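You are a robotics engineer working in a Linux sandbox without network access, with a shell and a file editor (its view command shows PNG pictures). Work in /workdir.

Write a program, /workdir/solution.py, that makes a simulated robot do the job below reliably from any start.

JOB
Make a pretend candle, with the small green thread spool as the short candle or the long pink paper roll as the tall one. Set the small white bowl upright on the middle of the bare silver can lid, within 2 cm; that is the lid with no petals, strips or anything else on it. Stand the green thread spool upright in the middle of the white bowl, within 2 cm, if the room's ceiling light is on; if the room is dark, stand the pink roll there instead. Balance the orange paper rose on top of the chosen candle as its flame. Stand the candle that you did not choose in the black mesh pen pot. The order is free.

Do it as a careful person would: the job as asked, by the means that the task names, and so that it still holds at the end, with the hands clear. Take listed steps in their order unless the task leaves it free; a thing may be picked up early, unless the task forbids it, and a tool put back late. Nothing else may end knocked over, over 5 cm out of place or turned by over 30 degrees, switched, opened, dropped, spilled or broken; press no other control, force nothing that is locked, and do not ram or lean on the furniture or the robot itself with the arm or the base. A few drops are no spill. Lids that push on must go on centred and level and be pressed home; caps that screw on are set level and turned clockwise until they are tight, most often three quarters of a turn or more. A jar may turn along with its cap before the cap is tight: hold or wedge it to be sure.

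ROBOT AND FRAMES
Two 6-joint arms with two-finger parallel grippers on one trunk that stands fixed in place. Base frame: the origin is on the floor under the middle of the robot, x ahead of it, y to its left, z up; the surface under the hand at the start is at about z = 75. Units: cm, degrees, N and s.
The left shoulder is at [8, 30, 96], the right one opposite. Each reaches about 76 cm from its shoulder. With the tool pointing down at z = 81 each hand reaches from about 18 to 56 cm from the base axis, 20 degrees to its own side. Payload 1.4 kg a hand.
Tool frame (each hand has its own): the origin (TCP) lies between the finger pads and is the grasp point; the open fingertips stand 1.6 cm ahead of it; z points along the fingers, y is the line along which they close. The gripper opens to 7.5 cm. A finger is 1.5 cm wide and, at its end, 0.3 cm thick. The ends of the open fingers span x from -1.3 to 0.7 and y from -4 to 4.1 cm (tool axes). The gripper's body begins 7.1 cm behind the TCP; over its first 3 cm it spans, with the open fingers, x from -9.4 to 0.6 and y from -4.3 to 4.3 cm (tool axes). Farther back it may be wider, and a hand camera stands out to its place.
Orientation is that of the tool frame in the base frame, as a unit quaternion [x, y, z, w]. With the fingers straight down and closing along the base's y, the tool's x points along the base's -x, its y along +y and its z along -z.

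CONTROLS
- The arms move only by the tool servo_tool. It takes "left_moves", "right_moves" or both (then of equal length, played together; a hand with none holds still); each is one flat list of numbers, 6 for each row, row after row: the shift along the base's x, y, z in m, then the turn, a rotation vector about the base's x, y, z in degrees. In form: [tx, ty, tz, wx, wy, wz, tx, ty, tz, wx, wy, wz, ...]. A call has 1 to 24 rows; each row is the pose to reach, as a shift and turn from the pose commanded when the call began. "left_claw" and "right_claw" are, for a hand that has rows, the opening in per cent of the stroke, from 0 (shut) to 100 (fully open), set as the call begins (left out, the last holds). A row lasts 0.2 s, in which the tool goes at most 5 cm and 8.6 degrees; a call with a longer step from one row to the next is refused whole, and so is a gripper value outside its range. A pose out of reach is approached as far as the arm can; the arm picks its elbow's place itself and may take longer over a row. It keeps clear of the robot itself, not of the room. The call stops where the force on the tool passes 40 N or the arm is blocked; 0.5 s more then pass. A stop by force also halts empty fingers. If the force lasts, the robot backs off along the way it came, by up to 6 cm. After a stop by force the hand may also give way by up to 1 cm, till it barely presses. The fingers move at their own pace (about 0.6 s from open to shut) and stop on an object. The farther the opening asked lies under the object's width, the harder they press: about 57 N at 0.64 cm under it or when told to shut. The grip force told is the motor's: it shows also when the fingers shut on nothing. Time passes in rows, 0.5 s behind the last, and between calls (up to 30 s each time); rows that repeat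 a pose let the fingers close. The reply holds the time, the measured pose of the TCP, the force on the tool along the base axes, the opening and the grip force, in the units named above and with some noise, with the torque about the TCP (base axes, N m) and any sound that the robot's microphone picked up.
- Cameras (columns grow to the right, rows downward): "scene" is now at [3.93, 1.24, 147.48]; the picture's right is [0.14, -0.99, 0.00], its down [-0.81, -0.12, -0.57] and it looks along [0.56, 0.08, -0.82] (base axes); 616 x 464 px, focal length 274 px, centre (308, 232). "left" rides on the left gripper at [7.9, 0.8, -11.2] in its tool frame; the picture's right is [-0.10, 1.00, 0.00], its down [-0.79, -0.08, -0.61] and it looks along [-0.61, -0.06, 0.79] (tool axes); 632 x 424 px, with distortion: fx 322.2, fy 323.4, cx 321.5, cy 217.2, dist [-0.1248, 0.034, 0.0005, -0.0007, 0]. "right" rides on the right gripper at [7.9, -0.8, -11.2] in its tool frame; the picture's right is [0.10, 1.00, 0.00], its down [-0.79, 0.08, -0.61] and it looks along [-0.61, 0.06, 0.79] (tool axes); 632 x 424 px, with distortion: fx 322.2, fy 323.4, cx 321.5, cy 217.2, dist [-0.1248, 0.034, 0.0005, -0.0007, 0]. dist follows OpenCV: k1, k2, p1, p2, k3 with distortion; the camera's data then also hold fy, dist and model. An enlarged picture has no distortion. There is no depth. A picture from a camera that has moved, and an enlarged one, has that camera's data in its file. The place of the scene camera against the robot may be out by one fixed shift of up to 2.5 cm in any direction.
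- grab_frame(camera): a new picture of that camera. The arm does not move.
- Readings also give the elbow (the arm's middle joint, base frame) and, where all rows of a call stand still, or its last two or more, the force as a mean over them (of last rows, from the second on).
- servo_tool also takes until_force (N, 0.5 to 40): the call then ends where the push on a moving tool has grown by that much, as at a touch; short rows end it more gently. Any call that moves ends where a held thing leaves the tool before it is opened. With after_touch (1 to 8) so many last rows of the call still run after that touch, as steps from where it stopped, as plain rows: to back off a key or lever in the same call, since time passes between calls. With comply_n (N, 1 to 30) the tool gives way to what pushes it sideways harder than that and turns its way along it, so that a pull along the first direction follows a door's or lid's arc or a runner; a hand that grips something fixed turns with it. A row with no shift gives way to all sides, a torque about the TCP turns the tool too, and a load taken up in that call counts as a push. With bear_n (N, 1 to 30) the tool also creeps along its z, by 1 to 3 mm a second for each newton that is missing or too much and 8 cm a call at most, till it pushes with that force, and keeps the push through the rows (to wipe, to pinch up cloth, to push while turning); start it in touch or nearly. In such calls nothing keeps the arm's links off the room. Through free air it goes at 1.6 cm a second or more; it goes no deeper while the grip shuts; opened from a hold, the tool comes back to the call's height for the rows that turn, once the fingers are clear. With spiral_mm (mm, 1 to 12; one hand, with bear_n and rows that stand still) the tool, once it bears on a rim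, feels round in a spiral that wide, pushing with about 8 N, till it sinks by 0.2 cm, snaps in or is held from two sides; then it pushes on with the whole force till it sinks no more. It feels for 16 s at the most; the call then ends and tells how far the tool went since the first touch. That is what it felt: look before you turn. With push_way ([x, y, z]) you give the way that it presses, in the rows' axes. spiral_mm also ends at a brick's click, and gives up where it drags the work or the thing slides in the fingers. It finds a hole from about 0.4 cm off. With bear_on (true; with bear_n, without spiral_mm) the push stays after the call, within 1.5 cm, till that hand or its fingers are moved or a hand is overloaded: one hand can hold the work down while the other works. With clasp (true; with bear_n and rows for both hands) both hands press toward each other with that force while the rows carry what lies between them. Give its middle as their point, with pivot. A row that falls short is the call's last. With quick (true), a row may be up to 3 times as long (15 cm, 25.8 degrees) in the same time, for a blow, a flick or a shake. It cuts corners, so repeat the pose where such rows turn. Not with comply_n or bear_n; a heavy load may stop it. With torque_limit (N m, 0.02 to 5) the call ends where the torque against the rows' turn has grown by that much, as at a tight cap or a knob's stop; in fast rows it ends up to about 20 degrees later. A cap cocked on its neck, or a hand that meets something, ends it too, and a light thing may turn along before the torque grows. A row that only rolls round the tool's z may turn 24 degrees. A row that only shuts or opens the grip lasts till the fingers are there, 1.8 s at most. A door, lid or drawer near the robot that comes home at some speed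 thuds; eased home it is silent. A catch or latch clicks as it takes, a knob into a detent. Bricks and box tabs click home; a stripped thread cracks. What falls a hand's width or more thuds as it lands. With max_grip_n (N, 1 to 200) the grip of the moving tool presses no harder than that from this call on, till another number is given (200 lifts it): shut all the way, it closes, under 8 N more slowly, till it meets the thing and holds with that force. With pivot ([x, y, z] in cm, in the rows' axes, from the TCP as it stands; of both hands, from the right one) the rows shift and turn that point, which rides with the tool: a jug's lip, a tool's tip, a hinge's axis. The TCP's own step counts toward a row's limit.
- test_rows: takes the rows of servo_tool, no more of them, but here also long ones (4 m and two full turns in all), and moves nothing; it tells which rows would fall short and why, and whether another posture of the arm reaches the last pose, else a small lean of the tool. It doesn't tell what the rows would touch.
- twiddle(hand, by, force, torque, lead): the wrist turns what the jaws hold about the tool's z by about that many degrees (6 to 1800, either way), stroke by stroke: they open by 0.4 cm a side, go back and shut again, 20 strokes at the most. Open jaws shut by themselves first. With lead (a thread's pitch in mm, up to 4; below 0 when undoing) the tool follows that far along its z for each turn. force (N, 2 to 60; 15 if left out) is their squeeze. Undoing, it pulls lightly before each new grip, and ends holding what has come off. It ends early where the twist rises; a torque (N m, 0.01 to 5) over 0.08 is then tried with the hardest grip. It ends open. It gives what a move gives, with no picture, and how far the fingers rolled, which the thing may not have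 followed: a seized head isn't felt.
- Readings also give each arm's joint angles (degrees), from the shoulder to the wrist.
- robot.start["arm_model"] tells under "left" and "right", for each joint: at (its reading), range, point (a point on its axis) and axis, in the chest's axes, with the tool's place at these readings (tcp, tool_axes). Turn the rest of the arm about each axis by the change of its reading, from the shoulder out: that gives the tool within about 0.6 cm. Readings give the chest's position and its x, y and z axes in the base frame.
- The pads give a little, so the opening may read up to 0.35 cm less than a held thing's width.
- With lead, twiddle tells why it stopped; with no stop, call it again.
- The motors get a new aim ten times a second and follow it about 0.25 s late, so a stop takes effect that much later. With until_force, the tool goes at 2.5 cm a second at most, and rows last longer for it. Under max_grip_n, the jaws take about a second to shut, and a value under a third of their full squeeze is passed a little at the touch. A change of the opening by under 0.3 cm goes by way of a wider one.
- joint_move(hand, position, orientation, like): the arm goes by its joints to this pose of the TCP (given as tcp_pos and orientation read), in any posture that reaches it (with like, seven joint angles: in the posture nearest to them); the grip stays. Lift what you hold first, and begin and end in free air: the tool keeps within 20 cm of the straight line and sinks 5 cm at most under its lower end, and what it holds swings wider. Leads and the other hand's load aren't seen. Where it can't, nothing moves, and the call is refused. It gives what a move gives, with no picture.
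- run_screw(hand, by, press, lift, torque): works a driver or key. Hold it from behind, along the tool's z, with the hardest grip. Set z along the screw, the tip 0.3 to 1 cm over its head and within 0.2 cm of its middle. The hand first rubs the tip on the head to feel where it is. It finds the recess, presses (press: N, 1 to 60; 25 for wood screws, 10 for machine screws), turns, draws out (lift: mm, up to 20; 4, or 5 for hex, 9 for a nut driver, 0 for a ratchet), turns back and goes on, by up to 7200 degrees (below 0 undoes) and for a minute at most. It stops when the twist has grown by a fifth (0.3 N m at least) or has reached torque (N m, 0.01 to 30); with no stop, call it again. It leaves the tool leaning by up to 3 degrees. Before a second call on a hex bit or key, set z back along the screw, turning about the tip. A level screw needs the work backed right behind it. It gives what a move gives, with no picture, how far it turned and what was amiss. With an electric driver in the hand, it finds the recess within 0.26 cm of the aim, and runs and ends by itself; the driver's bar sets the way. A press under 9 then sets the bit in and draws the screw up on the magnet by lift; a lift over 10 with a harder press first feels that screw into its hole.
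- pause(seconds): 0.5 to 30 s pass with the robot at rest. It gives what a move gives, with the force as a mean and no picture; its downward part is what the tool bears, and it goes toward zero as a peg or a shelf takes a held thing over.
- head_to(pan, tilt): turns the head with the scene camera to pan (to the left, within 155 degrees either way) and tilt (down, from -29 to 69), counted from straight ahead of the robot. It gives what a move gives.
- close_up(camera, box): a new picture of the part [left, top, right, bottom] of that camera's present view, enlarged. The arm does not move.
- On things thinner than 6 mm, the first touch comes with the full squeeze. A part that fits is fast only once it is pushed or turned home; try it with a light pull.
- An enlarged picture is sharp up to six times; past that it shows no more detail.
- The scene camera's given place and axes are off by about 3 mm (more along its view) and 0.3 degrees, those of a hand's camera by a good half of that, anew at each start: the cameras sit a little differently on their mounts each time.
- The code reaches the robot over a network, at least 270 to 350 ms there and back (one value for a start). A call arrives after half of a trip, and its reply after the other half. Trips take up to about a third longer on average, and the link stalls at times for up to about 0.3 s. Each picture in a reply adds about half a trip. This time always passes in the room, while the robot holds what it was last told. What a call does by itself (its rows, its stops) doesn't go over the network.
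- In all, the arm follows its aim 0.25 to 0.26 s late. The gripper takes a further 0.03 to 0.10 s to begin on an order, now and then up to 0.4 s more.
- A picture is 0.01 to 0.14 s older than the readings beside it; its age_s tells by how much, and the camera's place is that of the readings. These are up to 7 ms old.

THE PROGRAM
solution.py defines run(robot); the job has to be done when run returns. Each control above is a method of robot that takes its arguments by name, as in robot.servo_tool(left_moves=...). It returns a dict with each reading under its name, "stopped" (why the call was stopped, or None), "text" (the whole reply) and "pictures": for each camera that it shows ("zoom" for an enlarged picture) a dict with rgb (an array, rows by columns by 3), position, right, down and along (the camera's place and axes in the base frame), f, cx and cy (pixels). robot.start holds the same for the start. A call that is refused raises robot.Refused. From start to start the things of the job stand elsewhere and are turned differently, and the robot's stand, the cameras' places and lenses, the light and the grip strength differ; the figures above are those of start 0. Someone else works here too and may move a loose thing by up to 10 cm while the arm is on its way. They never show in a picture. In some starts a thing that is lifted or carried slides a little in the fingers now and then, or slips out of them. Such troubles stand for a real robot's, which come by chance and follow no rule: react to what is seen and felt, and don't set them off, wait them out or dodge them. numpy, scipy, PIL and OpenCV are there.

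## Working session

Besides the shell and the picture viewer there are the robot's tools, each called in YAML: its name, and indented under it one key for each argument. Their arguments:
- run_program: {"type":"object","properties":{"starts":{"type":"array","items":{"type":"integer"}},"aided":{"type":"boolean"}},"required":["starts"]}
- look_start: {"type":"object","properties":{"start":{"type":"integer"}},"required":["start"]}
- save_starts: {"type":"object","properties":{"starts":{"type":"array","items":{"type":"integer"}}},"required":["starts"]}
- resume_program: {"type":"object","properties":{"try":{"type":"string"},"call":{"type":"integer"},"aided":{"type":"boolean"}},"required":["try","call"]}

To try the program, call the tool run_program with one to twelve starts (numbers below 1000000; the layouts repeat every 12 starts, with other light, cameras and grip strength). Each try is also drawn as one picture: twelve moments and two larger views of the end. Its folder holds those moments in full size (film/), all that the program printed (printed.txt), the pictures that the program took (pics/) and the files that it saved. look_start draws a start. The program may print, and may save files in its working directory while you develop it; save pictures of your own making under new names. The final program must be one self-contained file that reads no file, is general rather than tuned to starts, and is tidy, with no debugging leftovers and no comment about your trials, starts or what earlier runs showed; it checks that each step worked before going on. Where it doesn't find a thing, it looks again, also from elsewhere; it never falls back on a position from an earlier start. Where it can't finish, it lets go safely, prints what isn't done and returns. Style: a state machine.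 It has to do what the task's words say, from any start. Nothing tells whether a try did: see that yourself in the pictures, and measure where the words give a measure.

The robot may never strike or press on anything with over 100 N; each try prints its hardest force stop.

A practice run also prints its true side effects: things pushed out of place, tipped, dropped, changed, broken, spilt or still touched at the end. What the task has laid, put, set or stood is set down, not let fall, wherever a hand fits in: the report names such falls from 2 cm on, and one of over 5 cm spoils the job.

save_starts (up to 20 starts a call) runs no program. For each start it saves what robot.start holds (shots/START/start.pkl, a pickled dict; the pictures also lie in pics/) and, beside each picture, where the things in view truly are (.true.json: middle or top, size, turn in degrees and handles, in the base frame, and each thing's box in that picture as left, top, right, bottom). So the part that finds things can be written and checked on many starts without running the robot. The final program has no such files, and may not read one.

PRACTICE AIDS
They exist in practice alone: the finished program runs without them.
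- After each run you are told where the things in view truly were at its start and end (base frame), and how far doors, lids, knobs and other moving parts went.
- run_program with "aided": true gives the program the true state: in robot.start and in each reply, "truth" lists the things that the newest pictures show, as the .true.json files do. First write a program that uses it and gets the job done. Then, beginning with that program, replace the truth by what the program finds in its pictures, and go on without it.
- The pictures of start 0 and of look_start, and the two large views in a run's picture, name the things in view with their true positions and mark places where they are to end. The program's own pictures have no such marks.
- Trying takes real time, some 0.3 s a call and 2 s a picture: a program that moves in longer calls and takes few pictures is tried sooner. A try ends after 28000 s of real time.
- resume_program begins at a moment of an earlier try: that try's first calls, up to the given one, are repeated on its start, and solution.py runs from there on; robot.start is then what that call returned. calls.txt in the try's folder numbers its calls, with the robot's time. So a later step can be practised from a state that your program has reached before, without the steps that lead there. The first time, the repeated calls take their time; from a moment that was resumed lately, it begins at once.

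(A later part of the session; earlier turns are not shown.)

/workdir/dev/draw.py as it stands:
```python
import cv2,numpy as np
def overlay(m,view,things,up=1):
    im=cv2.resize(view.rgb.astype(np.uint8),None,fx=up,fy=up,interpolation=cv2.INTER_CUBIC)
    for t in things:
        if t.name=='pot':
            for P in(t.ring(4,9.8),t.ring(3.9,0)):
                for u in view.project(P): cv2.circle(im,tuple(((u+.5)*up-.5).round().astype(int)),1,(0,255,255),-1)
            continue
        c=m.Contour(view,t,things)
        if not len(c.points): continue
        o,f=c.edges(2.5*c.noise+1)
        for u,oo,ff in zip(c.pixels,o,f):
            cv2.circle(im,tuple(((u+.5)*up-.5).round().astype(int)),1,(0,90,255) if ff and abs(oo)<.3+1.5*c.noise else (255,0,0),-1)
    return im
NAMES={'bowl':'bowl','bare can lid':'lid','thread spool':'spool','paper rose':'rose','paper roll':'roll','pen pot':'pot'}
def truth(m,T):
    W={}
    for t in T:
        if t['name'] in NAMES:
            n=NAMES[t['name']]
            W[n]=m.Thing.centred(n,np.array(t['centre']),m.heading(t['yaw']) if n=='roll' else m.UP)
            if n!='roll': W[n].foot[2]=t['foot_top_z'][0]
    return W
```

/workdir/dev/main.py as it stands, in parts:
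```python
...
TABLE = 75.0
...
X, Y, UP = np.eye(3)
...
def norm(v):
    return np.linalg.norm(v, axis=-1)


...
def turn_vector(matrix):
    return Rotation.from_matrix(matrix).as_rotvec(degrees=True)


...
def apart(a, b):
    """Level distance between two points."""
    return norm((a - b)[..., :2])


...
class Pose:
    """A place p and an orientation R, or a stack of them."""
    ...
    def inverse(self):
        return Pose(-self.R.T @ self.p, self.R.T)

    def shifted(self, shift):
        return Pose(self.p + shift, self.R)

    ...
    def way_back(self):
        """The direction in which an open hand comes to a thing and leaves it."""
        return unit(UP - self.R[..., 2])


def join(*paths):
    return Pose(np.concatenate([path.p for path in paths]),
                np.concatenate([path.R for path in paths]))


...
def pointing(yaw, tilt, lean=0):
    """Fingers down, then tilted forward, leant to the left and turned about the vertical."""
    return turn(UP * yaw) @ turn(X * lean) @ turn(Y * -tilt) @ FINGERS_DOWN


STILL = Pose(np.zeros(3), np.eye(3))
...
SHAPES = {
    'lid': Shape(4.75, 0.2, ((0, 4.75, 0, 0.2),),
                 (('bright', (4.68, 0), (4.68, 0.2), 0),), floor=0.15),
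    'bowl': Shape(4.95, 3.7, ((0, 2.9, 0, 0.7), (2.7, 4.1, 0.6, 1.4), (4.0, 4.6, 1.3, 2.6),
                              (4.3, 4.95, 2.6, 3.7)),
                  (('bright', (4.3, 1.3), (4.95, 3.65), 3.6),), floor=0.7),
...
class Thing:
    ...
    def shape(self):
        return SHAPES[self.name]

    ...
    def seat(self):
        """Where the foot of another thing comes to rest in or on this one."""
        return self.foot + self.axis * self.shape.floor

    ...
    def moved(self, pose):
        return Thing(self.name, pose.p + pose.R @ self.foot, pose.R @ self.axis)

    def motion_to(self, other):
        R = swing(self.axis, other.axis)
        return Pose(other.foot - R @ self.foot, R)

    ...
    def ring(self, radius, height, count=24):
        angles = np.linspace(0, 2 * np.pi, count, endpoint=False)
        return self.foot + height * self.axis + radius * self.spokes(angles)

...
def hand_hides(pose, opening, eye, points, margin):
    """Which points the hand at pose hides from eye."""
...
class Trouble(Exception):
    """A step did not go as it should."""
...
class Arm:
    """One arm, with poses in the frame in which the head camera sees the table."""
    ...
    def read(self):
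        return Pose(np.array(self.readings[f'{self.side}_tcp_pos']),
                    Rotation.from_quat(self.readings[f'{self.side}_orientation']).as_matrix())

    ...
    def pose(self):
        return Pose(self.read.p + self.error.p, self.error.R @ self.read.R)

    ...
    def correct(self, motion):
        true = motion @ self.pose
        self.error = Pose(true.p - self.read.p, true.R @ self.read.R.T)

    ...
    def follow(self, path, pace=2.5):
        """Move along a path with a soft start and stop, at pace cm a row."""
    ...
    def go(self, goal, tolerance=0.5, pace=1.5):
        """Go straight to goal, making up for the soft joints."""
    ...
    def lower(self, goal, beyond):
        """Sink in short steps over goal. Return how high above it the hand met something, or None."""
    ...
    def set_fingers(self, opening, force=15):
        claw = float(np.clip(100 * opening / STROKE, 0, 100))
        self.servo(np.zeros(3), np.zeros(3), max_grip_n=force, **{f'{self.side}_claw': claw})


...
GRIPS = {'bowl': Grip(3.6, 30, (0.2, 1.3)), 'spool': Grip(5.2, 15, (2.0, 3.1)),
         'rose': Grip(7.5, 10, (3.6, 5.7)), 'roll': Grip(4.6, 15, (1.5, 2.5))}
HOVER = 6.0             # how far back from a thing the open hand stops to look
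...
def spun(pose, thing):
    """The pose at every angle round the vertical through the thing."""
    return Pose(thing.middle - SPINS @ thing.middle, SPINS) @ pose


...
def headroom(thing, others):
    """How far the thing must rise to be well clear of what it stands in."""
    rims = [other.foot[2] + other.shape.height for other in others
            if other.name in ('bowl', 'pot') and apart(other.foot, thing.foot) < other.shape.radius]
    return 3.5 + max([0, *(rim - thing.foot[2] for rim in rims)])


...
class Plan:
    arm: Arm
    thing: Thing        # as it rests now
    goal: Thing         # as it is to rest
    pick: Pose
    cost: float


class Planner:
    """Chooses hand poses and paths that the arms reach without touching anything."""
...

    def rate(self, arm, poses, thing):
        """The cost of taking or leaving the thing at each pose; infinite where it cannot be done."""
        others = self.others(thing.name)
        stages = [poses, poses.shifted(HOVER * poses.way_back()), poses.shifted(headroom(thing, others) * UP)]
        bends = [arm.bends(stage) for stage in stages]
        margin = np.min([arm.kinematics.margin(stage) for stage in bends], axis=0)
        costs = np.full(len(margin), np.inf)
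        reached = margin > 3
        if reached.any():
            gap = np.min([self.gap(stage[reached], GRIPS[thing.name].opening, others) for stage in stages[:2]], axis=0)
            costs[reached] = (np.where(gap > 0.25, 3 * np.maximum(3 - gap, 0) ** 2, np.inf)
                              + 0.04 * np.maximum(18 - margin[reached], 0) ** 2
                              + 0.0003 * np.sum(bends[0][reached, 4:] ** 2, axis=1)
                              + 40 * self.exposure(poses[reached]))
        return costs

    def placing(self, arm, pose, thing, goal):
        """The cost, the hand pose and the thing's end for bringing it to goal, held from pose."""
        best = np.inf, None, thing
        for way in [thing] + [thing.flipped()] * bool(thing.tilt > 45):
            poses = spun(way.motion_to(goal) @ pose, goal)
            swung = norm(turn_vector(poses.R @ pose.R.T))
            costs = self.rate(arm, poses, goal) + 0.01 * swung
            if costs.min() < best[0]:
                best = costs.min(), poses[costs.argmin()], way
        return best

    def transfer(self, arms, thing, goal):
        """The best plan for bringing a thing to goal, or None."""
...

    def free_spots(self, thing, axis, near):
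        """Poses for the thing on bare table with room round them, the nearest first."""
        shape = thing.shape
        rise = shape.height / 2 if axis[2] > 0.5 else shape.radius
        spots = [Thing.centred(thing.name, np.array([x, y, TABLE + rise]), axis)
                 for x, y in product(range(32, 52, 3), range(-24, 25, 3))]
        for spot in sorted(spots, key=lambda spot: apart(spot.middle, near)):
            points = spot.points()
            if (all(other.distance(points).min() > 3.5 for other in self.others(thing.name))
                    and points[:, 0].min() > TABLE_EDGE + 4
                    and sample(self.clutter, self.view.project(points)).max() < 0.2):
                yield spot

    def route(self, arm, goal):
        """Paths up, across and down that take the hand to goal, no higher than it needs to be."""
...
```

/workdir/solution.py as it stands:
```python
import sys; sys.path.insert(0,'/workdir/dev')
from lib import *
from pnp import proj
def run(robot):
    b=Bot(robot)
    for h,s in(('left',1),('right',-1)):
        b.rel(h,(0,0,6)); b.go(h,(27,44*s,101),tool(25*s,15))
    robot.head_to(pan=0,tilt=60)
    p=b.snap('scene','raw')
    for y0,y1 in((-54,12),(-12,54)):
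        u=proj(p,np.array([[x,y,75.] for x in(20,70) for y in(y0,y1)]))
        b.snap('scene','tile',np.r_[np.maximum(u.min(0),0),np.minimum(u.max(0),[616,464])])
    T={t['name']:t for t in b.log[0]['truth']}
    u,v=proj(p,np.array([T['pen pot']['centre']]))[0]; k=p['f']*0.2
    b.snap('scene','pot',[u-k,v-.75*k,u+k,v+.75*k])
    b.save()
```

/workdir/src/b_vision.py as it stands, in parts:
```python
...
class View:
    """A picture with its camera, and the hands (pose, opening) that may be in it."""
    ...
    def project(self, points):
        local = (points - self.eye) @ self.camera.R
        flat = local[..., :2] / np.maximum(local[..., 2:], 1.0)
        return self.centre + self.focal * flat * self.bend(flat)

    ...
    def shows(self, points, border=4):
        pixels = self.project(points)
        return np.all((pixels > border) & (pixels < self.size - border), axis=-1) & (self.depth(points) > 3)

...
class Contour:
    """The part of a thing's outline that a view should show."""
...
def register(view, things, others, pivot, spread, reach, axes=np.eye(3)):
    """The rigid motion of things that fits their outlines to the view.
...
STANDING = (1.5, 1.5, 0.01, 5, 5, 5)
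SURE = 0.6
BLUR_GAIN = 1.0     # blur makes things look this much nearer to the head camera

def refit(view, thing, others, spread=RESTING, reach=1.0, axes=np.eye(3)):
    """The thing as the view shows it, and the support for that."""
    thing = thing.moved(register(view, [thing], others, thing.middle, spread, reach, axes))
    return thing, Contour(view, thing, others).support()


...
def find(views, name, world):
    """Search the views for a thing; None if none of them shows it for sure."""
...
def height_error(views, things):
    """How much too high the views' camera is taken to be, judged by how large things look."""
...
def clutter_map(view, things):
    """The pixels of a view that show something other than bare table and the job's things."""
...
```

```bash
cd /workdir; python3 - <<'E'
s=open('src/d_planner.py').read()
s=s.replace("""            poses = spun(way.motion_to(goal) @ pose, goal)
            swung = norm(turn_vector(poses.R @ pose.R.T))
            costs = self.rate(arm, poses, goal) + 0.01 * swung
""","""            place = way.motion_to(goal) @ pose
            poses = spun(place, goal) if goal.tilt < 45 else place[None]
            costs = self.rate(arm, poses, goal) + 0.01 * norm(turn_vector(poses.R @ pose.R.T))
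            for index in np.flatnonzero(costs < best[0]):
                costs[index] += 12 * self.hidden_pot(poses[index], goal)
""")
s=s.replace("""    def rate(self, arm, poses, thing):""","""    def hidden_pot(self, pose, goal):
        \"\"\"The share of the pot that the hand hides from the head camera while it waits over it.\"\"\"
        for pot in self.things:
            if pot.name == 'pot' and apart(pot.foot, goal.foot) < 2:
                rings = np.vstack([pot.ring(pot.shape.radius, height, 8) for height in (0, pot.shape.height)])
                waiting = pose.shifted(headroom(goal, [pot]) * UP)
                return hand_hides(waiting, 2, self.view.eye, rings, 1.5).mean()
        return 0.0

    def rate(self, arm, poses, thing):""")
open('src/d_planner.py','w').write(s)
E
cat > src/e_job.py <<'E'


# ---------------------------------------------------------------- the job

DARK = 45               # mean grey value of the head camera's picture in an unlit room, at most
NEAR_ENOUGH = 1.5       # how far from the middle of its holder a thing counts as placed
MOST_TRIES = 6          # grasps for one thing
MOST_TROUBLES = 20
HEAD_TILT = 60
TILES = ((-54, 12), (-12, 54))


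class State(Enum):
    SURVEY = auto()
    SEARCH = auto()
    DECIDE = auto()
    APPROACH = auto()
    GRASP = auto()
    CARRY = auto()
    AIM = auto()
    SET_DOWN = auto()
    RELEASE = auto()
    RECOVER = auto()
    FINISH = auto()


class Job:
    """What is known of the table, and one method for each state, which returns the next."""

    def __init__(self, robot):
        self.robot = robot
        self.arms = [Arm(robot, 'left'), Arm(robot, 'right')]
        picture = robot.start['pictures']['scene']
        dark = picture['rgb'].mean() < DARK
        candle, spare = ('roll', 'spool') if dark else ('spool', 'roll')
        print(f"The room is {'dark' if dark else 'lit'}, so the {candle} is the candle.")
        self.holders = {'bowl': 'lid', candle: 'bowl', 'rose': candle, spare: 'pot'}
        self.world = {}                 # the things that are not in a hand, by name
        self.head_error = None
        self.overview = View(picture, STILL)
        self.clutter = clutter_map(self.overview, [])
        self.plan = self.place = None
        self.tries = Counter()
        self.troubles = self.setbacks = 0

    # What is known

    @property
    def planner(self):
        return Planner(list(self.world.values()), self.overview, self.clutter)

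    @property
    def arm(self):
        return self.plan.arm

    @property
    def goal(self):
        if self.plan.holder is None:
            return self.plan.goal
        return Thing(self.plan.thing.name, self.world[self.plan.holder].seat, UP)

    def everything(self):
        return [*self.world.values(), *(arm.held for arm in self.arms if arm.hold)]

    def missing(self):
        return [name for name in SHAPES if all(thing.name != name for thing in self.everything())]

    def is_placed(self, name):
        thing, holder = self.world.get(name), self.world.get(self.holders[name])
        if thing is None or holder is None or abs(thing.foot[2] - holder.seat[2]) > 1:
            return False
        if holder.name == 'pot':
            return apart(thing.foot, holder.foot) < holder.shape.radius and thing.tilt < 40
        return apart(thing.foot, holder.seat) < NEAR_ENOUGH and thing.tilt < 15

    def open_steps(self):
        return [name for name in self.holders if not self.is_placed(name)]

    # Looking

    def view(self, picture, correction):
        return View(picture, correction, [(arm.pose, arm.opening) for arm in self.arms])

    def head_view(self):
        return self.view(self.robot.grab_frame(camera='scene')['pictures']['scene'], self.head_error or STILL)

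    def zoom(self, points, overview):
        pixels = overview.project(points)
        box = np.clip([pixels.min(axis=0), pixels.max(axis=0)], 0, overview.size).astype(int)
        picture = self.robot.close_up(camera='scene', box=box.ravel().tolist())['pictures']['zoom']
        return self.view(picture, self.head_error or STILL)

    def zoom_on(self, things, room=7):
        points = np.concatenate([thing.points() for thing in things])
        around = np.array(list(product((-room, room), (-room, room), (0,))))
        return self.zoom((points[:, None] + around).reshape(-1, 3), self.overview)

    def tiles(self, overview, spans=TILES):
        return [self.zoom(np.array(list(product((20, 70), span, (TABLE,)))), overview) for span in spans]

    def update(self, views, names):
        """Search the views for the things named; return those that were not found."""
        lost = []
        for name in names:
            thing = find(views, name, self.world)
            if thing is not None:
                self.world[name] = thing
            elif name in self.world and not self.is_covered(name, views):
                lost.append(name)
        return lost

    def is_covered(self, name, views):
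        """Whether a thing that was not found may simply be under or inside another."""
        thing = self.world[name]
        over = [other for other in self.world.values() if other.name != name
                and apart(other.foot, thing.foot) < 3 and self.holders.get(other.name) == name]
        return bool(over) or name != 'pot' and all(
            view.shows(thing.middle) <= (Contour(view, thing, self.everything()).support() is None) for view in views
        ) and self.holders.get(name) == 'pot'

    def look(self, arm):
        """Tie the hand to the surveyed things with its camera, check its load, and return the view."""
        picture = self.robot.grab_frame(camera=arm.side)['pictures'][arm.side]

        def view():
            return self.view(picture, arm.pose @ arm.read.inverse())

        if arm.hold:
            spread = IN_HAND[arm.hold.name]
            held, support = refit(view(), arm.held, self.everything(), spread, 1.0, arm.pose.R)
            if support is not None and support > 0.5:
                arm.hold = held.moved(arm.pose.inverse())
        before = arm.error
        landmarks = [thing for thing in self.world.values() if thing.shape.outlines]
        spread = np.array([1, 1, 0.6, 2.5, 2.5, 2.5]) * min(arm.doubt, 1.5)
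        for _ in range(2):
            for reach in (0.7 + 1.5 * arm.doubt, 0.8):
                arm.correct(register(view(), landmarks, self.everything(), arm.pose.p, spread, reach).inverse())
            seen = view()
            supports = [Contour(seen, thing, self.everything()).support() for thing in landmarks]
            borne_out = [thing for thing, support in zip(landmarks, supports) if support is None or support > 0.4]
            if len(borne_out) == len(landmarks):
                break
            landmarks, arm.error = borne_out, before
        if any(supports):
            arm.doubt = 0.4
        return view()

    def confirm(self, view, name):
        """Refit a thing in a close view: True if it is there, False if not, None if it is hidden."""
        thing, support = refit(view, self.world[name], self.everything())
        if support is None:
            return None
        if support > 0.5:
            self.world[name] = thing
        return support > 0.5

    def confirm_pot(self, arm):
        """Check the pot and the thing over it with the head camera."""
        view = self.zoom_on([self.world['pot'], arm.held])
        pot = find([view], 'pot', self.world)
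        if pot is None:
            return False
        self.world['pot'] = pot
        held, support = refit(view, arm.held, self.everything(), (0.8, 0.8, 0.3, 4, 4, 4), 2.0)
        if support is not None and support > 0.5:
            arm.hold = held.moved(arm.pose.inverse())
        return True

    # Moving

    def check_grip(self):
        low, high = GRIPS[self.arm.hold.name].widths
        if not low < self.arm.opening < high:
            raise Trouble(f'the {self.arm.hold.name} is not in the fingers')

    def travel(self, arm, goal):
        for leg in self.planner.route(arm, goal):
            arm.follow(leg)
            arm.go(leg[-1], 0.9)
            if arm.hold:
                self.check_grip()

    def park(self, arm, place=(27, 44, 101)):
        side = 1 if arm.side == 'left' else -1
        goal = Pose(np.multiply(place, (1, side, 1)) + arm.error.p, pointing(25 * side, 15))
        if norm(goal.p - arm.pose.p) > 3:
            self.travel(arm, goal)

    def aimed(self):
        """The hand pose that puts the held thing at its goal."""
        self.place = self.arm.hold.moved(self.place).motion_to(self.goal) @ self.place
        return self.place

    # The states

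    def survey(self):
        for arm in self.arms:
            self.park(arm)
        self.robot.head_to(pan=0, tilt=HEAD_TILT)
        self.overview = self.head_view()
        views = self.tiles(self.overview)
        if self.head_error is None:
            self.update(views, ('bowl', 'roll'))
            self.head_error = STILL.shifted(-height_error(views, self.everything()) * UP)
            self.world.clear()
            for view in (self.overview, *views):
                view.camera = self.head_error @ view.camera
        elif self.plan and self.plan.thing.name in self.world:
            views.append(self.zoom_on([self.world[self.plan.thing.name]]))
        for name in self.update(views, ('pot', 'bowl', 'lid', 'spool', 'roll', 'rose')):
            del self.world[name]
        self.clutter = clutter_map(self.overview, self.everything())
        return State.SEARCH if self.missing() else State.DECIDE

    def search(self):
        """Look for missing things with the head turned and the hands elsewhere."""
        print('Looking again for:', ', '.join(self.missing()))
        for arm, side in zip(self.arms, (1, -1)):
            if self.missing():
                self.park(arm, (20, 58, 106))
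                self.robot.head_to(pan=25 * side, tilt=HEAD_TILT)
                spans = [(side * y - 20, side * y + 20) for y in (10, 45)]
                self.update(self.tiles(self.head_view(), spans), self.missing())
        self.robot.head_to(pan=0, tilt=HEAD_TILT)
        for arm, side in zip(self.arms, (1, -1)):
            for y in (28, 8):
                if self.missing():
                    self.travel(arm, Pose(np.array([44, side * y, 104]), pointing(-15 * side, 10)))
                    self.update([self.look(arm)], self.missing())
            self.park(arm)
        return State.DECIDE

    def decide(self):
        steps = self.open_steps()
        for name in steps:
            holder = self.holders[name]
            ready = holder not in steps and self.holders.get(holder) not in steps
            if ready and name in self.world and holder in self.world and self.tries[name] < MOST_TRIES:
                plan = self.planner.step(self.arms, self.world[name], self.world[holder])
                if plan:
                    self.plan, self.setbacks = plan, 0
                    self.tries[name] += 1
                    return State.APPROACH
        return State.FINISH

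    def approach(self):
        arm, plan = self.arm, self.plan
        name = plan.thing.name
        print(f"Moving the {name} to {'the ' + plan.holder if plan.holder else 'a free spot'} with the {arm.side} hand.")
        arm.set_fingers(GRIPS[name].opening)
        self.travel(arm, plan.pick.shifted(HOVER * plan.pick.way_back()))
        for distance in (3.0, 1.5):
            if not self.confirm(self.look(arm), name):
                raise Trouble(f'the {name} is not where it was')
            plan.pick = plan.thing.motion_to(self.world[name]) @ plan.pick
            plan.thing = self.world[name]
            arm.go(plan.pick.shifted(distance * plan.pick.way_back()), 0.3)
        return State.GRASP

    def grasp(self):
        arm, plan = self.arm, self.plan
        name = plan.thing.name
        arm.go(plan.pick, 0.25)
        arm.set_fingers(0, GRIPS[name].force)
        arm.hold = self.world.pop(name).moved(arm.pose.inverse())
        self.check_grip()
        arm.go(arm.pose.shifted(headroom(plan.thing, self.world.values()) * UP), 0.7)
        self.check_grip()
        self.look(arm)
        return State.CARRY

    def carry(self):
        arm = self.arm
        if self.plan.goal is self.plan.thing:
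            self.place = self.plan.pick
        else:
            _, self.place, held = self.planner.placing(arm, arm.pose, arm.held, self.goal)
            if self.place is None:
                raise Trouble(f'there is no way to set the {held.name} down')
            arm.hold = held.moved(arm.pose.inverse())
        self.travel(arm, self.aimed().shifted(headroom(self.goal, self.world.values()) * UP))
        return State.AIM

    def aim(self):
        arm, holder = self.arm, self.plan.holder
        height = headroom(self.goal, self.world.values())
        for drop in (1.0, 2.0):
            planned = self.goal
            if holder == 'pot':
                there = self.confirm_pot(arm)
            else:
                view = self.look(arm)
                there = holder is None or self.confirm(view, holder) is not False
            if not there:
                raise Trouble(f'the {holder} is not where it was')
            if apart(planned.foot, self.goal.foot) > 2.5:
                raise Trouble(f'the {holder} has been moved')
            arm.go(self.aimed().shifted((height - drop) * UP), 0.3)
            self.check_grip()
        return State.SET_DOWN

    def set_down(self):
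        arm = self.arm
        leeway = 2.0 if self.plan.holder == 'pot' else 1.0
        if arm.pose.p[2] > self.place.p[2] + leeway + 1:
            arm.go(self.place.shifted((leeway + 0.3) * UP), 0.3)
            if self.plan.holder != 'pot':
                self.look(arm)
        height = arm.lower(self.aimed(), leeway)
        self.check_grip()
        if height is None or height > leeway:
            raise Trouble(f'the {arm.hold.name} did not come to rest where expected')
        return State.RELEASE

    def release(self):
        arm = self.arm
        held = arm.held
        arm.set_fingers(min(arm.opening + 2.4, GRIPS[held.name].opening))
        self.world[held.name] = Thing(held.name, np.append(held.foot[:2], self.goal.foot[2]), self.goal.axis)
        arm.hold = None
        arm.go(arm.pose.shifted(HOVER * arm.pose.way_back()), 1.0, 1.0)
        return State.SURVEY

    def recover(self):
        """Get the hand into free air, then try again with what is in it or start afresh."""
        if self.plan is None:
            return State.SURVEY
        arm, plan = self.arm, self.plan
        low, high = GRIPS[plan.thing.name].widths
        if arm.hold and not low < arm.opening < high:
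            arm.set_fingers(GRIPS[plan.thing.name].opening)
            arm.hold = None
        if not arm.hold:
            if arm.pose.p[2] < TABLE + 22:
                arm.go(arm.pose.shifted(4 * arm.pose.way_back()), 1.0)
            return State.SURVEY
        self.setbacks += 1
        if self.setbacks > 5:
            return State.RELEASE
        rise = self.goal.foot[2] + headroom(self.goal, self.world.values()) - arm.held.foot[2]
        if rise > 0 and apart(arm.held.foot, self.goal.foot) < 4:
            arm.go(arm.pose.shifted(rise * UP), 0.7)
        lost = self.update([self.look(arm), *self.tiles(self.overview)], list(self.world))
        if plan.holder in lost or self.setbacks > 3:
            plan.holder, plan.goal = None, plan.thing
        return State.CARRY

    def finish(self):
        steps = self.open_steps()
        for name in steps:
            print(f'Not done: the {name} is not on or in the {self.holders[name]}.')
        if not steps:
            print('The candle is made and the spare one stands in the pen pot.')


def run(robot):
    job = Job(robot)
    handlers = {State.SURVEY: job.survey, State.SEARCH: job.search, State.DECIDE: job.decide,
                State.APPROACH: job.approach, State.GRASP: job.grasp, State.CARRY: job.carry,
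                State.AIM: job.aim, State.SET_DOWN: job.set_down, State.RELEASE: job.release,
                State.RECOVER: job.recover}
    state = State.SURVEY
    while state is not State.FINISH:
        try:
            state = handlers[state]()
        except (Trouble, robot.Refused) as trouble:
            print(f'Trouble while in {state.name}: {trouble}')
            job.troubles += 1
            state = State.RECOVER if job.troubles < MOST_TROUBLES else State.FINISH
    job.finish()
E
python3 - <<'E'
s=open('/workdir/src/d_planner.py').read()
s=s.replace("""    pick: Pose
    cost: float
""","""    pick: Pose
    cost: float
    holder: str = None  # what the goal is on or in; None for the bare table
""")
s=s.replace("""    def free_spots(self""","""    def step(self, arms, thing, holder):
        \"\"\"The next transfer on the thing's way onto its holder, or None.\"\"\"
        plan = self.transfer(arms, thing, Thing(thing.name, holder.seat, UP))
        if plan:
            plan.holder = holder.name
        return plan

    def free_spots(self""")
open('/workdir/src/d_planner.py','w').write(s)
s=open('/workdir/src/b_vision.py').read()
s=s.replace("SURE = 0.6\n","""# The same for a thing in the fingers, along and about the tool's axes.
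IN_HAND = {'bowl': (0.6, 0.3, 0.5, 5, 8, 5), 'spool': (0.5, 0.3, 0.5, 3, 8, 3),
           'rose': (0.3, 0.3, 0.2, 1, 2, 1), 'roll': (0.8, 0.3, 0.3, 2, 3, 2)}
SURE = 0.6
""")
open('/workdir/src/b_vision.py','w').write(s)
E
cat > dev/hook.py <<'E'


# ================= dev hook
import sys, pickle, traceback, time as _time
sys.path.insert(0, '/workdir/dev')
import draw as _draw
_m = sys.modules.get(__name__) or type(sys)('m')
_m = type(sys)('m'); _m.__dict__.update(globals())
np.set_printoptions(suppress=True, linewidth=200, precision=2)
_log = open('dev.txt', 'w', buffering=1); _views = []; _job = []; _truth = {}
def _say(*a): print(*a, file=_log)
class _Spy:
    def __init__(s, r): s._r = r; s.start = r.start; s.Refused = r.Refused; s.n = 0; s.clock = 0
    def __getattr__(s, k):
        f = getattr(s._r, k)
        def g(**kw):
            s.n += 1
            r = f(**kw)
            s.clock = r.get('clock', s.clock)
            for t in r.get('truth') or []:
                if t['name'] in _draw.NAMES: _truth[_draw.NAMES[t['name']]] = t
            if k == 'servo_tool':
                h = 'left' if 'left_moves' in kw else 'right'; rows = np.reshape(kw[h + '_moves'], (-1, 6))
                _say(f'    #{s.n} {h[0]} {len(rows)}', rows[-1, :3] * 100, rows[-1, 3:].round(0), '->', np.array(r[h + '_tcp_pos']), 'F', np.array(r[h + '_ft_force']).round(0), 'w', r[h + '_gripper_width'], r['stopped'] or '', ('SOUND ' + r['text'].split('sound')[1][:80].replace('\n', ' ')) if 'sound' in r['text'] else '')
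            return r
        return g
def _err(t):
    if t.name not in _truth: return ''
    T = _truth[t.name]; return f"{t.name}{t.middle - T['centre']}t{t.tilt:.0f}/{T['tilt']}"
def _wrap(name):
    f = getattr(Job, name)
    def g(self, *a, **k):
        if not _job: _job.append(self)
        if name.upper() in State.__members__: _say(f'{name.upper()} #{self.robot.n} t={self.robot.clock}')
        t0 = _time.process_time()
        try: r = f(self, *a, **k)
        except Trouble as e:
            _say('  TROUBLE', name, e); raise
        if name == 'look':
            arm = a[0]; ev = self.everything()
            _say('  look', len(_views), 'err', arm.error.p, turn_vector(arm.error.R).round(1), {t.name: round(s, 2) for t in ev if t.name != 'pot' for s in [Contour(r, t, ev).support()] if s is not None}, ('hold', arm.hold.middle, arm.hold.axis, _err(arm.held)) if arm.hold else '')
            _views.append(('look', r, ev, dict(_truth)))
        if name in ('confirm', 'confirm_pot'):
            n = a[1] if name == 'confirm' else 'pot'
            _say('  confirm', r, _err(self.world[n]), _err(a[0].held) if n == 'pot' else '')
            if n == 'pot': _views.append(('pot', self._zoom, self.everything(), dict(_truth)))
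        if name == 'zoom_on': self._zoom = r
        if name == 'update':
            _say('  update', len(_views), 'lost', r, 'missing', self.missing(), ' '.join(_err(t) or f'{t.name}{t.foot}t{t.tilt:.0f}' for t in self.world.values()))
            _views.extend(('survey', v, self.everything(), dict(_truth)) for v in a[0])
        if name == 'decide' and r is State.APPROACH: _say('  plan', self.plan.thing.name, self.plan.holder, self.arm.side, round(self.plan.cost, 1), self.plan.pick.p, self.plan.pick.R[:, 2])
        return r
    setattr(Job, name, g)
for _n in 'survey search decide approach grasp carry aim set_down release recover look confirm confirm_pot update zoom_on'.split(): _wrap(_n)
_lower = Arm.lower
def _low(self, goal, beyond):
    r = _lower(self, goal, beyond); _say('  touch', r, 'xy', (self.pose.p - goal.p)[:2]); return r
Arm.lower = _low
_run = run
def run(robot):
    try: _run(_Spy(robot))
    except Exception: traceback.print_exc(file=_log); print(traceback.format_exc()[-700:])
    finally:
        out = []
        for i, (tag, v, ev, tr) in enumerate(_views):
            cv2.imwrite(f'v{i:02d}_{tag}.jpg', _draw.overlay(_m, v, ev)[..., ::-1], [cv2.IMWRITE_JPEG_QUALITY, 92])
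            out.append(dict(tag=tag, rgb=v.rgb.astype(np.uint8), cam=(v.camera.p, v.camera.R), focal=v.focal, centre=v.centre, dist=v.distortion, hands=[(p.p, p.R, o) for p, o in v.hands], things=[(t.name, t.foot, t.axis) for t in ev], truth=tr))
        pickle.dump(out, open('views.pkl', 'wb'))
E
cat > dev/build.sh <<'E'
cd /workdir; cat src/*.py > dev/main.py
if [ "$1" = dev ]; then cat dev/main.py dev/hook.py $2 > solution.py; fi
if [ "$1" = final ]; then cp dev/main.py solution.py; fi
E
sh dev/build.sh dev; python3 -c "import ast;ast.parse(open('solution.py').read())"
```

```text
(no output)
```

run_program:
  starts: [0]
  aided: true

```text
start 0: the program ran to its end; ended at 360 s after 213 calls; force stops 0; side effects: none; picture: runs/010_start0/film.png
truly, at the start (base frame, cm): bowl middle [44.2, 21.2, 76.9], turned -67.0 degrees; bare can lid middle [49.7, 6.2, 75.1], turned 176.0 degrees; thread spool middle [37.5, 8.9, 77.1], turned 36.0 degrees; bead bowl top [44.2, 21.2, 75.7], turned -67.0 degrees; paper rose middle [55.6, -3.0, 76.2], turned -34.0 degrees; paper roll middle [41.4, -7.6, 76.1], turned 39.0 degrees; pen pot middle [50.8, -26.4, 79.9], turned -47.0 degrees; water bowl middle [44.0, 56.0, 77.8], turned -90.0 degrees; paper sheet middle [72.0, -27.0, 75.1]; glue gun middle [77.1, 40.4, 83.8], turned 10.0 degrees; battery pack middle [75.0, 40.0, 76.1], turned 10.0 degrees; sponge middle [62.5, 60.0, 76.6]; paper sheet middle [73.3, -9.9, 75.0]; paper scrap middle [77.4, 15.0, 79.0]; wiping cloth middle [79.9, 20.3, 75.1]; paper scrap middle [79.2, 12.5, 79.0]
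truly, at the end (base frame, cm): bowl middle [50.4, 5.5, 77.0], turned -63.0 degrees; bare can lid middle [49.7, 6.2, 75.1], turned 176.0 degrees; thread spool middle [50.6, 5.5, 78.0], turned 17.0 degrees; bead bowl top [50.4, 5.5, 75.9], turned -63.0 degrees; paper rose middle [51.2, 6.0, 81.3], turned 23.0 degrees; paper roll middle [50.6, -26.2, 85.6], turned 76.0 degrees; pen pot middle [50.8, -26.4, 79.9], turned -47.0 degrees; water bowl middle [44.0, 56.0, 77.8], turned -90.0 degrees; hot glue stick middle [68.1, 38.8, 88.4], slid to 0.0 (shut 0.0, open 4.4)
truly, parts that move: hot glue stick slides from 0 (shut) to 44 (open) mm: 0 at the start, 0 to 0 on the way, 0 at the end
The room is lit, so the spool is the candle.
Moving the bowl to the lid with the left hand.
Trouble while in SET_DOWN: the bowl did not come to rest where expected
Trouble while in SET_DOWN: the bowl did not come to rest where expected
Moving the spool to the bowl with the right hand.
Moving the rose to the spool with the right hand.
Trouble while in SET_DOWN: the rose did not come to rest where expected
Moving the roll to the pot with the right hand.
The candle is made and the spare one stands in the pen pot.
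```

View /workdir/runs/010_start0/film.png

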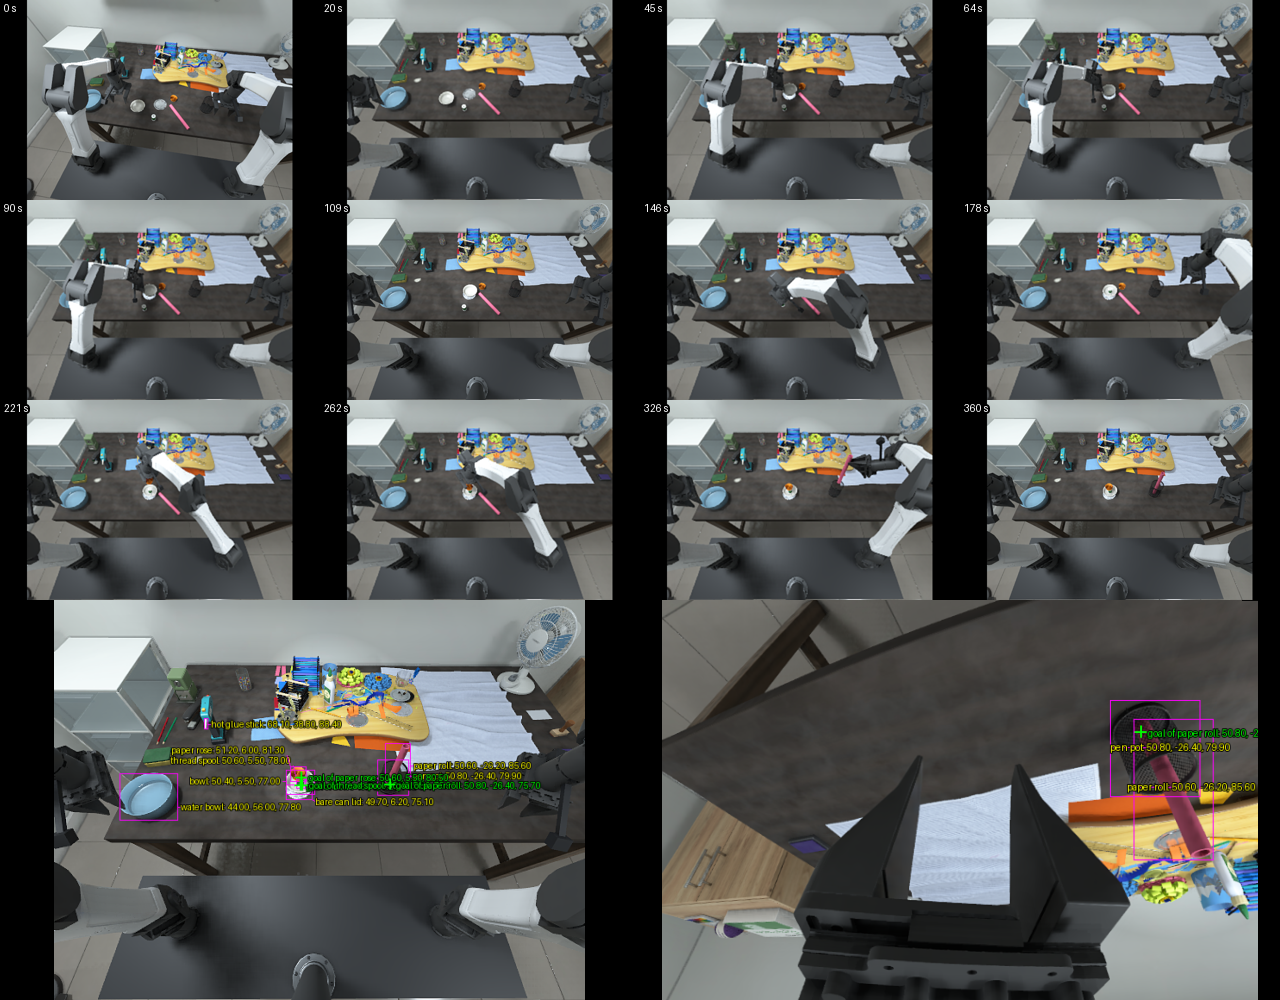

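```bash
cd /workdir; sed -n 1,95p runs/010_start0/dev.txt | cut -c1-260
```

```text
SURVEY #0 t=0
    #1 l 13 [-12.78  13.94  12.45] [  3. -15.  25.] -> [ 27.22  44.17 100.92] F [4. 0. 4.] w 7.49  
    #2 r 13 [-12.73 -13.77  12.53] [ -3. -15. -25.] -> [ 27.27 -44.19 101.02] F [ 3. -0.  1.] w 7.49  
  update 0 lost [] missing ['lid', 'spool', 'rose', 'pot'] bowl[ 0.38  1.37 -0.05]t0/0 roll[0.28 1.35 0.  ]t90/0
  update 2 lost [] missing [] pot[-0.05  1.65  0.  ]t0/0 bowl[ 0.28  1.31 -0.05]t0/0 lid[ 0.2  1.4 -0. ]t0/0 spool[0.3  1.31 0.05]t0/0 roll[0.21 1.38 0.  ]t90/0 rose[0.33 1.24 0.  ]t0/0
DECIDE #6 t=9.9
  plan bowl lid left 6.6 [44.48 27.11 78.1 ] [ 0.34 -0.24 -0.91]
APPROACH #6 t=9.9
    #7 l 1 [0. 0. 0.] [0. 0. 0.] -> [ 27.2   44.08 100.93] F [-1. -1. -0.] w 3.57  
    #8 l 17 [ 16.23 -16.23 -16.97] [-14.  -8. -24.] -> [43.34 28.   84.46] F [0. 2. 2.] w 3.57  
  look 4 err [ 0.29  1.54 -0.01] [-0.   0.4  0.4] {'bowl': 1.0, 'lid': 1.0, 'spool': 0.89, 'roll': 0.88, 'rose': 0.76} 
  confirm True bowl[ 0.25  1.33 -0.05]t0/0 
    #10 l 4 [ 0.3  -2.04 -3.42] [-0.  0. -1.] -> [43.5  25.74 80.82] F [-3. -0.  1.] w 3.57  
    #11 l 1 [0.14 0.22 0.22] [ 1. -0.  0.] -> [43.54 25.85 80.83] F [-3.  0. -0.] w 3.57  
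  look 5 err [ 0.27  1.53 -0.02] [-0.1  0.4  0.4] {'bowl': 1.0, 'lid': 0.93, 'spool': 1.0, 'roll': 0.91, 'rose': 0.72} 
  confirm True bowl[ 0.24  1.34 -0.05]t0/0 
    #13 l 2 [ 0.37 -0.05 -1.25] [ 0. -0. -0.] -> [43.95 25.93 79.77] F [-1.  0. -0.] w 3.57  
GRASP #13 t=29.8
    #14 l 2 [ 0.22 -0.32 -1.65] [ 0. -0. -0.] -> [44.55 25.7  78.46] F [-1.  1.  2.] w 3.57  
    #15 l 1 [-0.38 -0.09 -0.34] [-0.  1.  0.] -> [44.23 25.66 78.05] F [ 4.  2. -1.] w 3.57  
    #16 l 1 [0. 0. 0.] [0. 0. 0.] -> [44.35 25.12 78.2 ] F [ 1. -0.  3.] w 0.52  
    #17 l 4 [0.  0.  3.5] [0. 0. 0.] -> [43.52 25.45 80.44] F [ 2.  0. -4.] w 0.52  
    #18 l 2 [ 0.83 -0.33  1.26] [-1. -2. -0.] -> [44.34 25.35 81.66] F [-0.  1. -3.] w 0.52  
  look 6 err [ 0.25  1.69 -0.31] [-0.6  0.4  0.4] {'lid': 0.84, 'spool': 1.0, 'roll': 0.91, 'rose': 0.93, 'bowl': 1.0} ('hold', array([ 0.87, -3.58,  2.17]), array([-0.35, -0.31, -0.88]), 'bowl[-0.07  1.86 -0.04]t3/5')
CARRY #19 t=37.9
    #20 l 9 [  5.34 -15.32   0.28] [-2. -2.  0.] -> [49.99 10.09 82.8 ] F [-3.  3.  0.] w 0.52  
    #21 l 1 [-0.31 -0.06 -0.86] [0. 1. 0.] -> [49.74 10.05 81.92] F [-4.  2. -0.] w 0.52  
AIM #21 t=42.7
  look 7 err [ 0.24  1.83 -0.32] [-0.7 -1.2 -0.4] {'lid': 1.0, 'roll': 0.7, 'bowl': 0.9} ('hold', array([ 0.92, -3.6 ,  2.12]), array([-0.35, -0.32, -0.88]), 'bowl[-0.23  1.94  0.11]t2/2')
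  confirm True lid[ 0.2  1.4 -0. ]t0/0 
    #23 l 1 [ 0.01 -0.12 -1.08] [-1.  2.  1.] -> [49.55  9.91 80.63] F [-6.  2.  0.] w 0.52  
  look 8 err [ 0.17  1.7  -0.31] [-0.7 -1.1  0.1] {'lid': 1.0, 'roll': 0.44, 'bowl': 1.0} ('hold', array([ 0.88, -3.58,  2.17]), array([-0.35, -0.31, -0.88]), 'bowl[-0.09  1.78  0.03]t0/3')
  confirm True lid[ 0.2  1.4 -0. ]t0/0 
    #25 l 1 [ 0.22  0.12 -0.73] [-0. -0. -0.] -> [49.59  9.91 79.83] F [-5.  0.  1.] w 0.52  
SET_DOWN #25 t=46.6
    #26 l 1 [ 0.11  0.07 -0.3 ] [0. 0. 0.] -> [49.71  9.95 79.64] F [-6.  1.  2.] w 0.52  
    #27 l 1 [ 0.03  0.05 -0.3 ] [0. 0. 0.] -> [49.83  9.94 79.52] F [-3.  0.  0.] w 0.52  
    #28 l 1 [-0.04  0.05 -0.3 ] [0. 0. 0.] -> [50.07  9.96 79.45] F [-2. -0.  1.] w 0.52  
  touch 1.048990417040656 xy [ 0.3  -0.07]
  TROUBLE set_down the bowl did not come to rest where expected
RECOVER #28 t=49.8
    #29 l 3 [0.   0.   2.41] [-0. -0.  0.] -> [49.57 10.24 80.26] F [-1. -1. -3.] w 0.52  
    #30 l 2 [ 0.5  -0.28  1.6 ] [-1. -2. -0.] -> [50.16  9.92 82.03] F [-1.  0. -3.] w 0.52  
  look 9 err [ 0.16  1.7  -0.41] [-0.7 -1.1 -0.4] {'lid': 1.0, 'roll': 0.74, 'bowl': 0.85} ('hold', array([ 0.84, -3.59,  2.14]), array([-0.35, -0.33, -0.88]), 'bowl[-0.1   1.78  0.01]t1/2')
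  update 10 lost [] missing [] pot[-0.05  1.65  0.  ]t0/0 lid[ 0.21  1.37 -0.  ]t0/0 spool[0.3  1.27 0.05]t0/0 roll[0.21 1.37 0.  ]t90/0 rose[0.2  1.37 0.  ]t0/0
CARRY #33 t=52.5
    #34 l 1 [-0.38  0.09 -0.15] [-1.  0.  0.] -> [50.02  9.97 82.13] F [-2. -0. -0.] w 0.52  
AIM #34 t=58.1
  look 13 err [ 0.13  1.66 -0.4 ] [-0.7 -1.2 -0.5] {'lid': 1.0, 'roll': 0.79, 'bowl': 0.76} ('hold', array([ 0.63, -3.72,  1.75]), array([-0.3 , -0.4 , -0.87]), 'bowl[-0.13  1.91  0.49]t5/2')
  confirm True lid[ 0.21  1.37 -0.  ]t0/0 
    #36 l 2 [-0.25  0.09 -2.01] [-4.  3.  0.] -> [49.98  9.76 81.35] F [-3.  1.  3.] w 0.52  
    #37 l 2 [-0.21  0.3  -1.23] [1. 1. 0.] -> [49.64 10.11 79.96] F [-4.  1.  2.] w 0.52  
  look 14 err [ 0.2   1.57 -0.32] [-0.8 -1.4 -0.5] {'lid': 0.9, 'roll': 0.37, 'bowl': 1.0} ('hold', array([ 0.86, -3.61,  2.1 ]), array([-0.36, -0.34, -0.87]), 'bowl[-0.06  1.86  0.12]t5/6')
  confirm True lid[ 0.21  1.37 -0.  ]t0/0 
    #39 l 2 [ 0.13  0.06 -0.25] [ 4. -3. -0.] -> [49.61 10.55 78.95] F [ 1.  1. -2.] w 0.52  
    #40 l 1 [ 0.16 -0.38  0.76] [ 0. -1. -1.] -> [49.68 10.1  79.38] F [ 2.  0. -2.] w 0.52  
    #41 l 1 [0.09 0.07 0.33] [-0. -0.  0.] -> [49.78 10.14 79.59] F [ 5. -1. -4.] w 0.52  
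SET_DOWN #41 t=65.8
    #42 l 1 [-0.01  0.02 -0.3 ] [0. 0. 0.] -> [49.78 10.18 79.54] F [ 2.  0. -1.] w 0.52  
    #43 l 1 [-0.01 -0.01 -0.3 ] [0. 0. 0.] -> [49.85 10.09 79.57] F [ 4. -1. -0.] w 0.52  
  touch 1.360033620046238 xy [ 0.08 -0.08]
  TROUBLE set_down the bowl did not come to rest where expected
RECOVER #43 t=67.9
    #44 l 2 [0.   0.   2.16] [ 0. -0. -0.] -> [49.61 10.16 81.03] F [ 3. -1. -4.] w 0.52  
    #45 l 1 [ 0.24 -0.07  0.7 ] [-0. -0.  0.] -> [49.81 10.11 81.67] F [ 1.  0. -3.] w 0.52  
  look 15 err [ 0.21  1.81 -0.41] [-1.  -1.1 -0.2] {'lid': 1.0, 'roll': 0.54, 'bowl': 0.95} ('hold', array([ 0.83, -3.59,  2.15]), array([-0.35, -0.32, -0.88]), 'bowl[-0.18  1.86  0.03]t1/1')
  update 16 lost [] missing [] pot[-0.05  1.65  0.  ]t0/0 lid[ 0.26  1.4  -0.  ]t0/0 spool[0.29 1.27 0.05]t0/0 roll[0.21 1.37 0.  ]t90/0 rose[0.21 1.36 0.  ]t0/0
CARRY #48 t=70.3
    #49 l 1 [-0.05 -0.18  0.26] [1. 0. 0.] -> [49.88  9.95 82.11] F [ 0.  1. -2.] w 0.52  
AIM #49 t=77.9
  look 19 err [ 0.27  1.88 -0.4 ] [-0.8 -1.3 -0.6] {'lid': 1.0, 'roll': 0.69, 'bowl': 0.9} ('hold', array([ 0.92, -3.6 ,  2.17]), array([-0.36, -0.31, -0.88]), 'bowl[-0.14  1.86 -0.06]t1/2')
  confirm True lid[ 0.26  1.39 -0.  ]t0/0 
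    #51 l 1 [-0.12 -0.08 -1.09] [1. 0. 0.] -> [49.95  9.82 82.08] F [ 1. -1. -0.] w 0.52  
    #52 l 1 [-0.19  0.05 -1.06] [0. 1. 0.] -> [50.12  9.77 81.53] F [-1.  1.  4.] w 0.52  
    #53 l 1 [-0.36  0.1  -0.51] [ 0.  1. -0.] -> [49.66  9.88 80.71] F [-5.  2.  2.] w 0.52  
    #54 l 1 [ 0.1  -0.01  0.31] [-0. -0.  0.] -> [49.64  9.87 80.74] F [-1.  0.  0.] w 0.52  
    #55 l 1 [ 0.12 -0.    0.28] [-0. -0.  0.] -> [49.65 10.   80.76] F [ 4. -2. -1.] w 0.52  
  look 20 err [ 0.28  1.77 -0.36] [-0.9 -1.6 -0.6] {'lid': 1.0, 'roll': 0.37, 'bowl': 1.0} ('hold', array([ 0.92, -3.61,  2.16]), array([-0.36, -0.31, -0.88]), 'bowl[-0.13  1.81  0.08]t0/3')
  confirm True lid[ 0.26  1.39 -0.  ]t0/0 
    #57 l 1 [ 0.11 -0.01 -0.79] [-0. -0. -0.] -> [49.87  9.85 80.59] F [-2.  2.  2.] w 0.52  
    #58 l 1 [-0.11  0.14 -0.62] [-0.  0. -0.] -> [49.92  9.89 79.94] F [-1.  0.  1.] w 0.52  
SET_DOWN #58 t=87.6
    #59 l 1 [-0.1   0.06 -0.3 ] [0. 0. 0.] -> [49.94  9.93 79.78] F [1. 0. 2.] w 0.52  
    #60 l 1 [-0.11  0.03 -0.3 ] [0. 0. 0.] -> [49.74  9.99 79.47] F [-0.  0.  2.] w 0.52  
    #61 l 1 [ 0.01 -0.   -0.3 ] [0. 0. 0.] -> [49.7   9.97 79.15] F [-1. -1.  1.] w 0.52  
    #62 l 1 [ 0.04  0.01 -0.3 ] [0. 0. 0.] -> [49.69 10.02 78.81] F [-1. -0.  2.] w 0.52  
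    #63 l 1 [ 0.04 -0.02 -0.3 ] [0. 0. 0.] -> [49.76  9.99 78.55] F [-2.  1.  3.] w 0.52  
    #64 l 1 [ 0.  -0.  -0.3] [0. 0. 0.] -> [49.9   9.92 78.47] F [-3.  1.  3.] w 0.52  
    #65 l 1 [-0.08  0.04 -0.3 ] [0. 0. 0.] -> [50.05  9.77 78.44] F [-2. -0.  3.] w 0.52  
  touch -0.027651493017472717 xy [ 0.29 -0.22]
RELEASE #65 t=95.1
    #66 l 1 [0. 0. 0.] [0. 0. 0.] -> [49.82  9.86 78.  ] F [-1.  0.  2.] w 2.92  
    #67 l 9 [-1.17  0.95  5.81] [-0. -0.  0.] -> [48.52 10.69 82.65] F [ 2. -1. -2.] w 2.92  
    #68 l 2 [0.13 0.12 1.16] [-0. -1. -0.] -> [48.45 10.99 83.69] F [ 0. -0. -1.] w 2.92  
SURVEY #68 t=100.2
```

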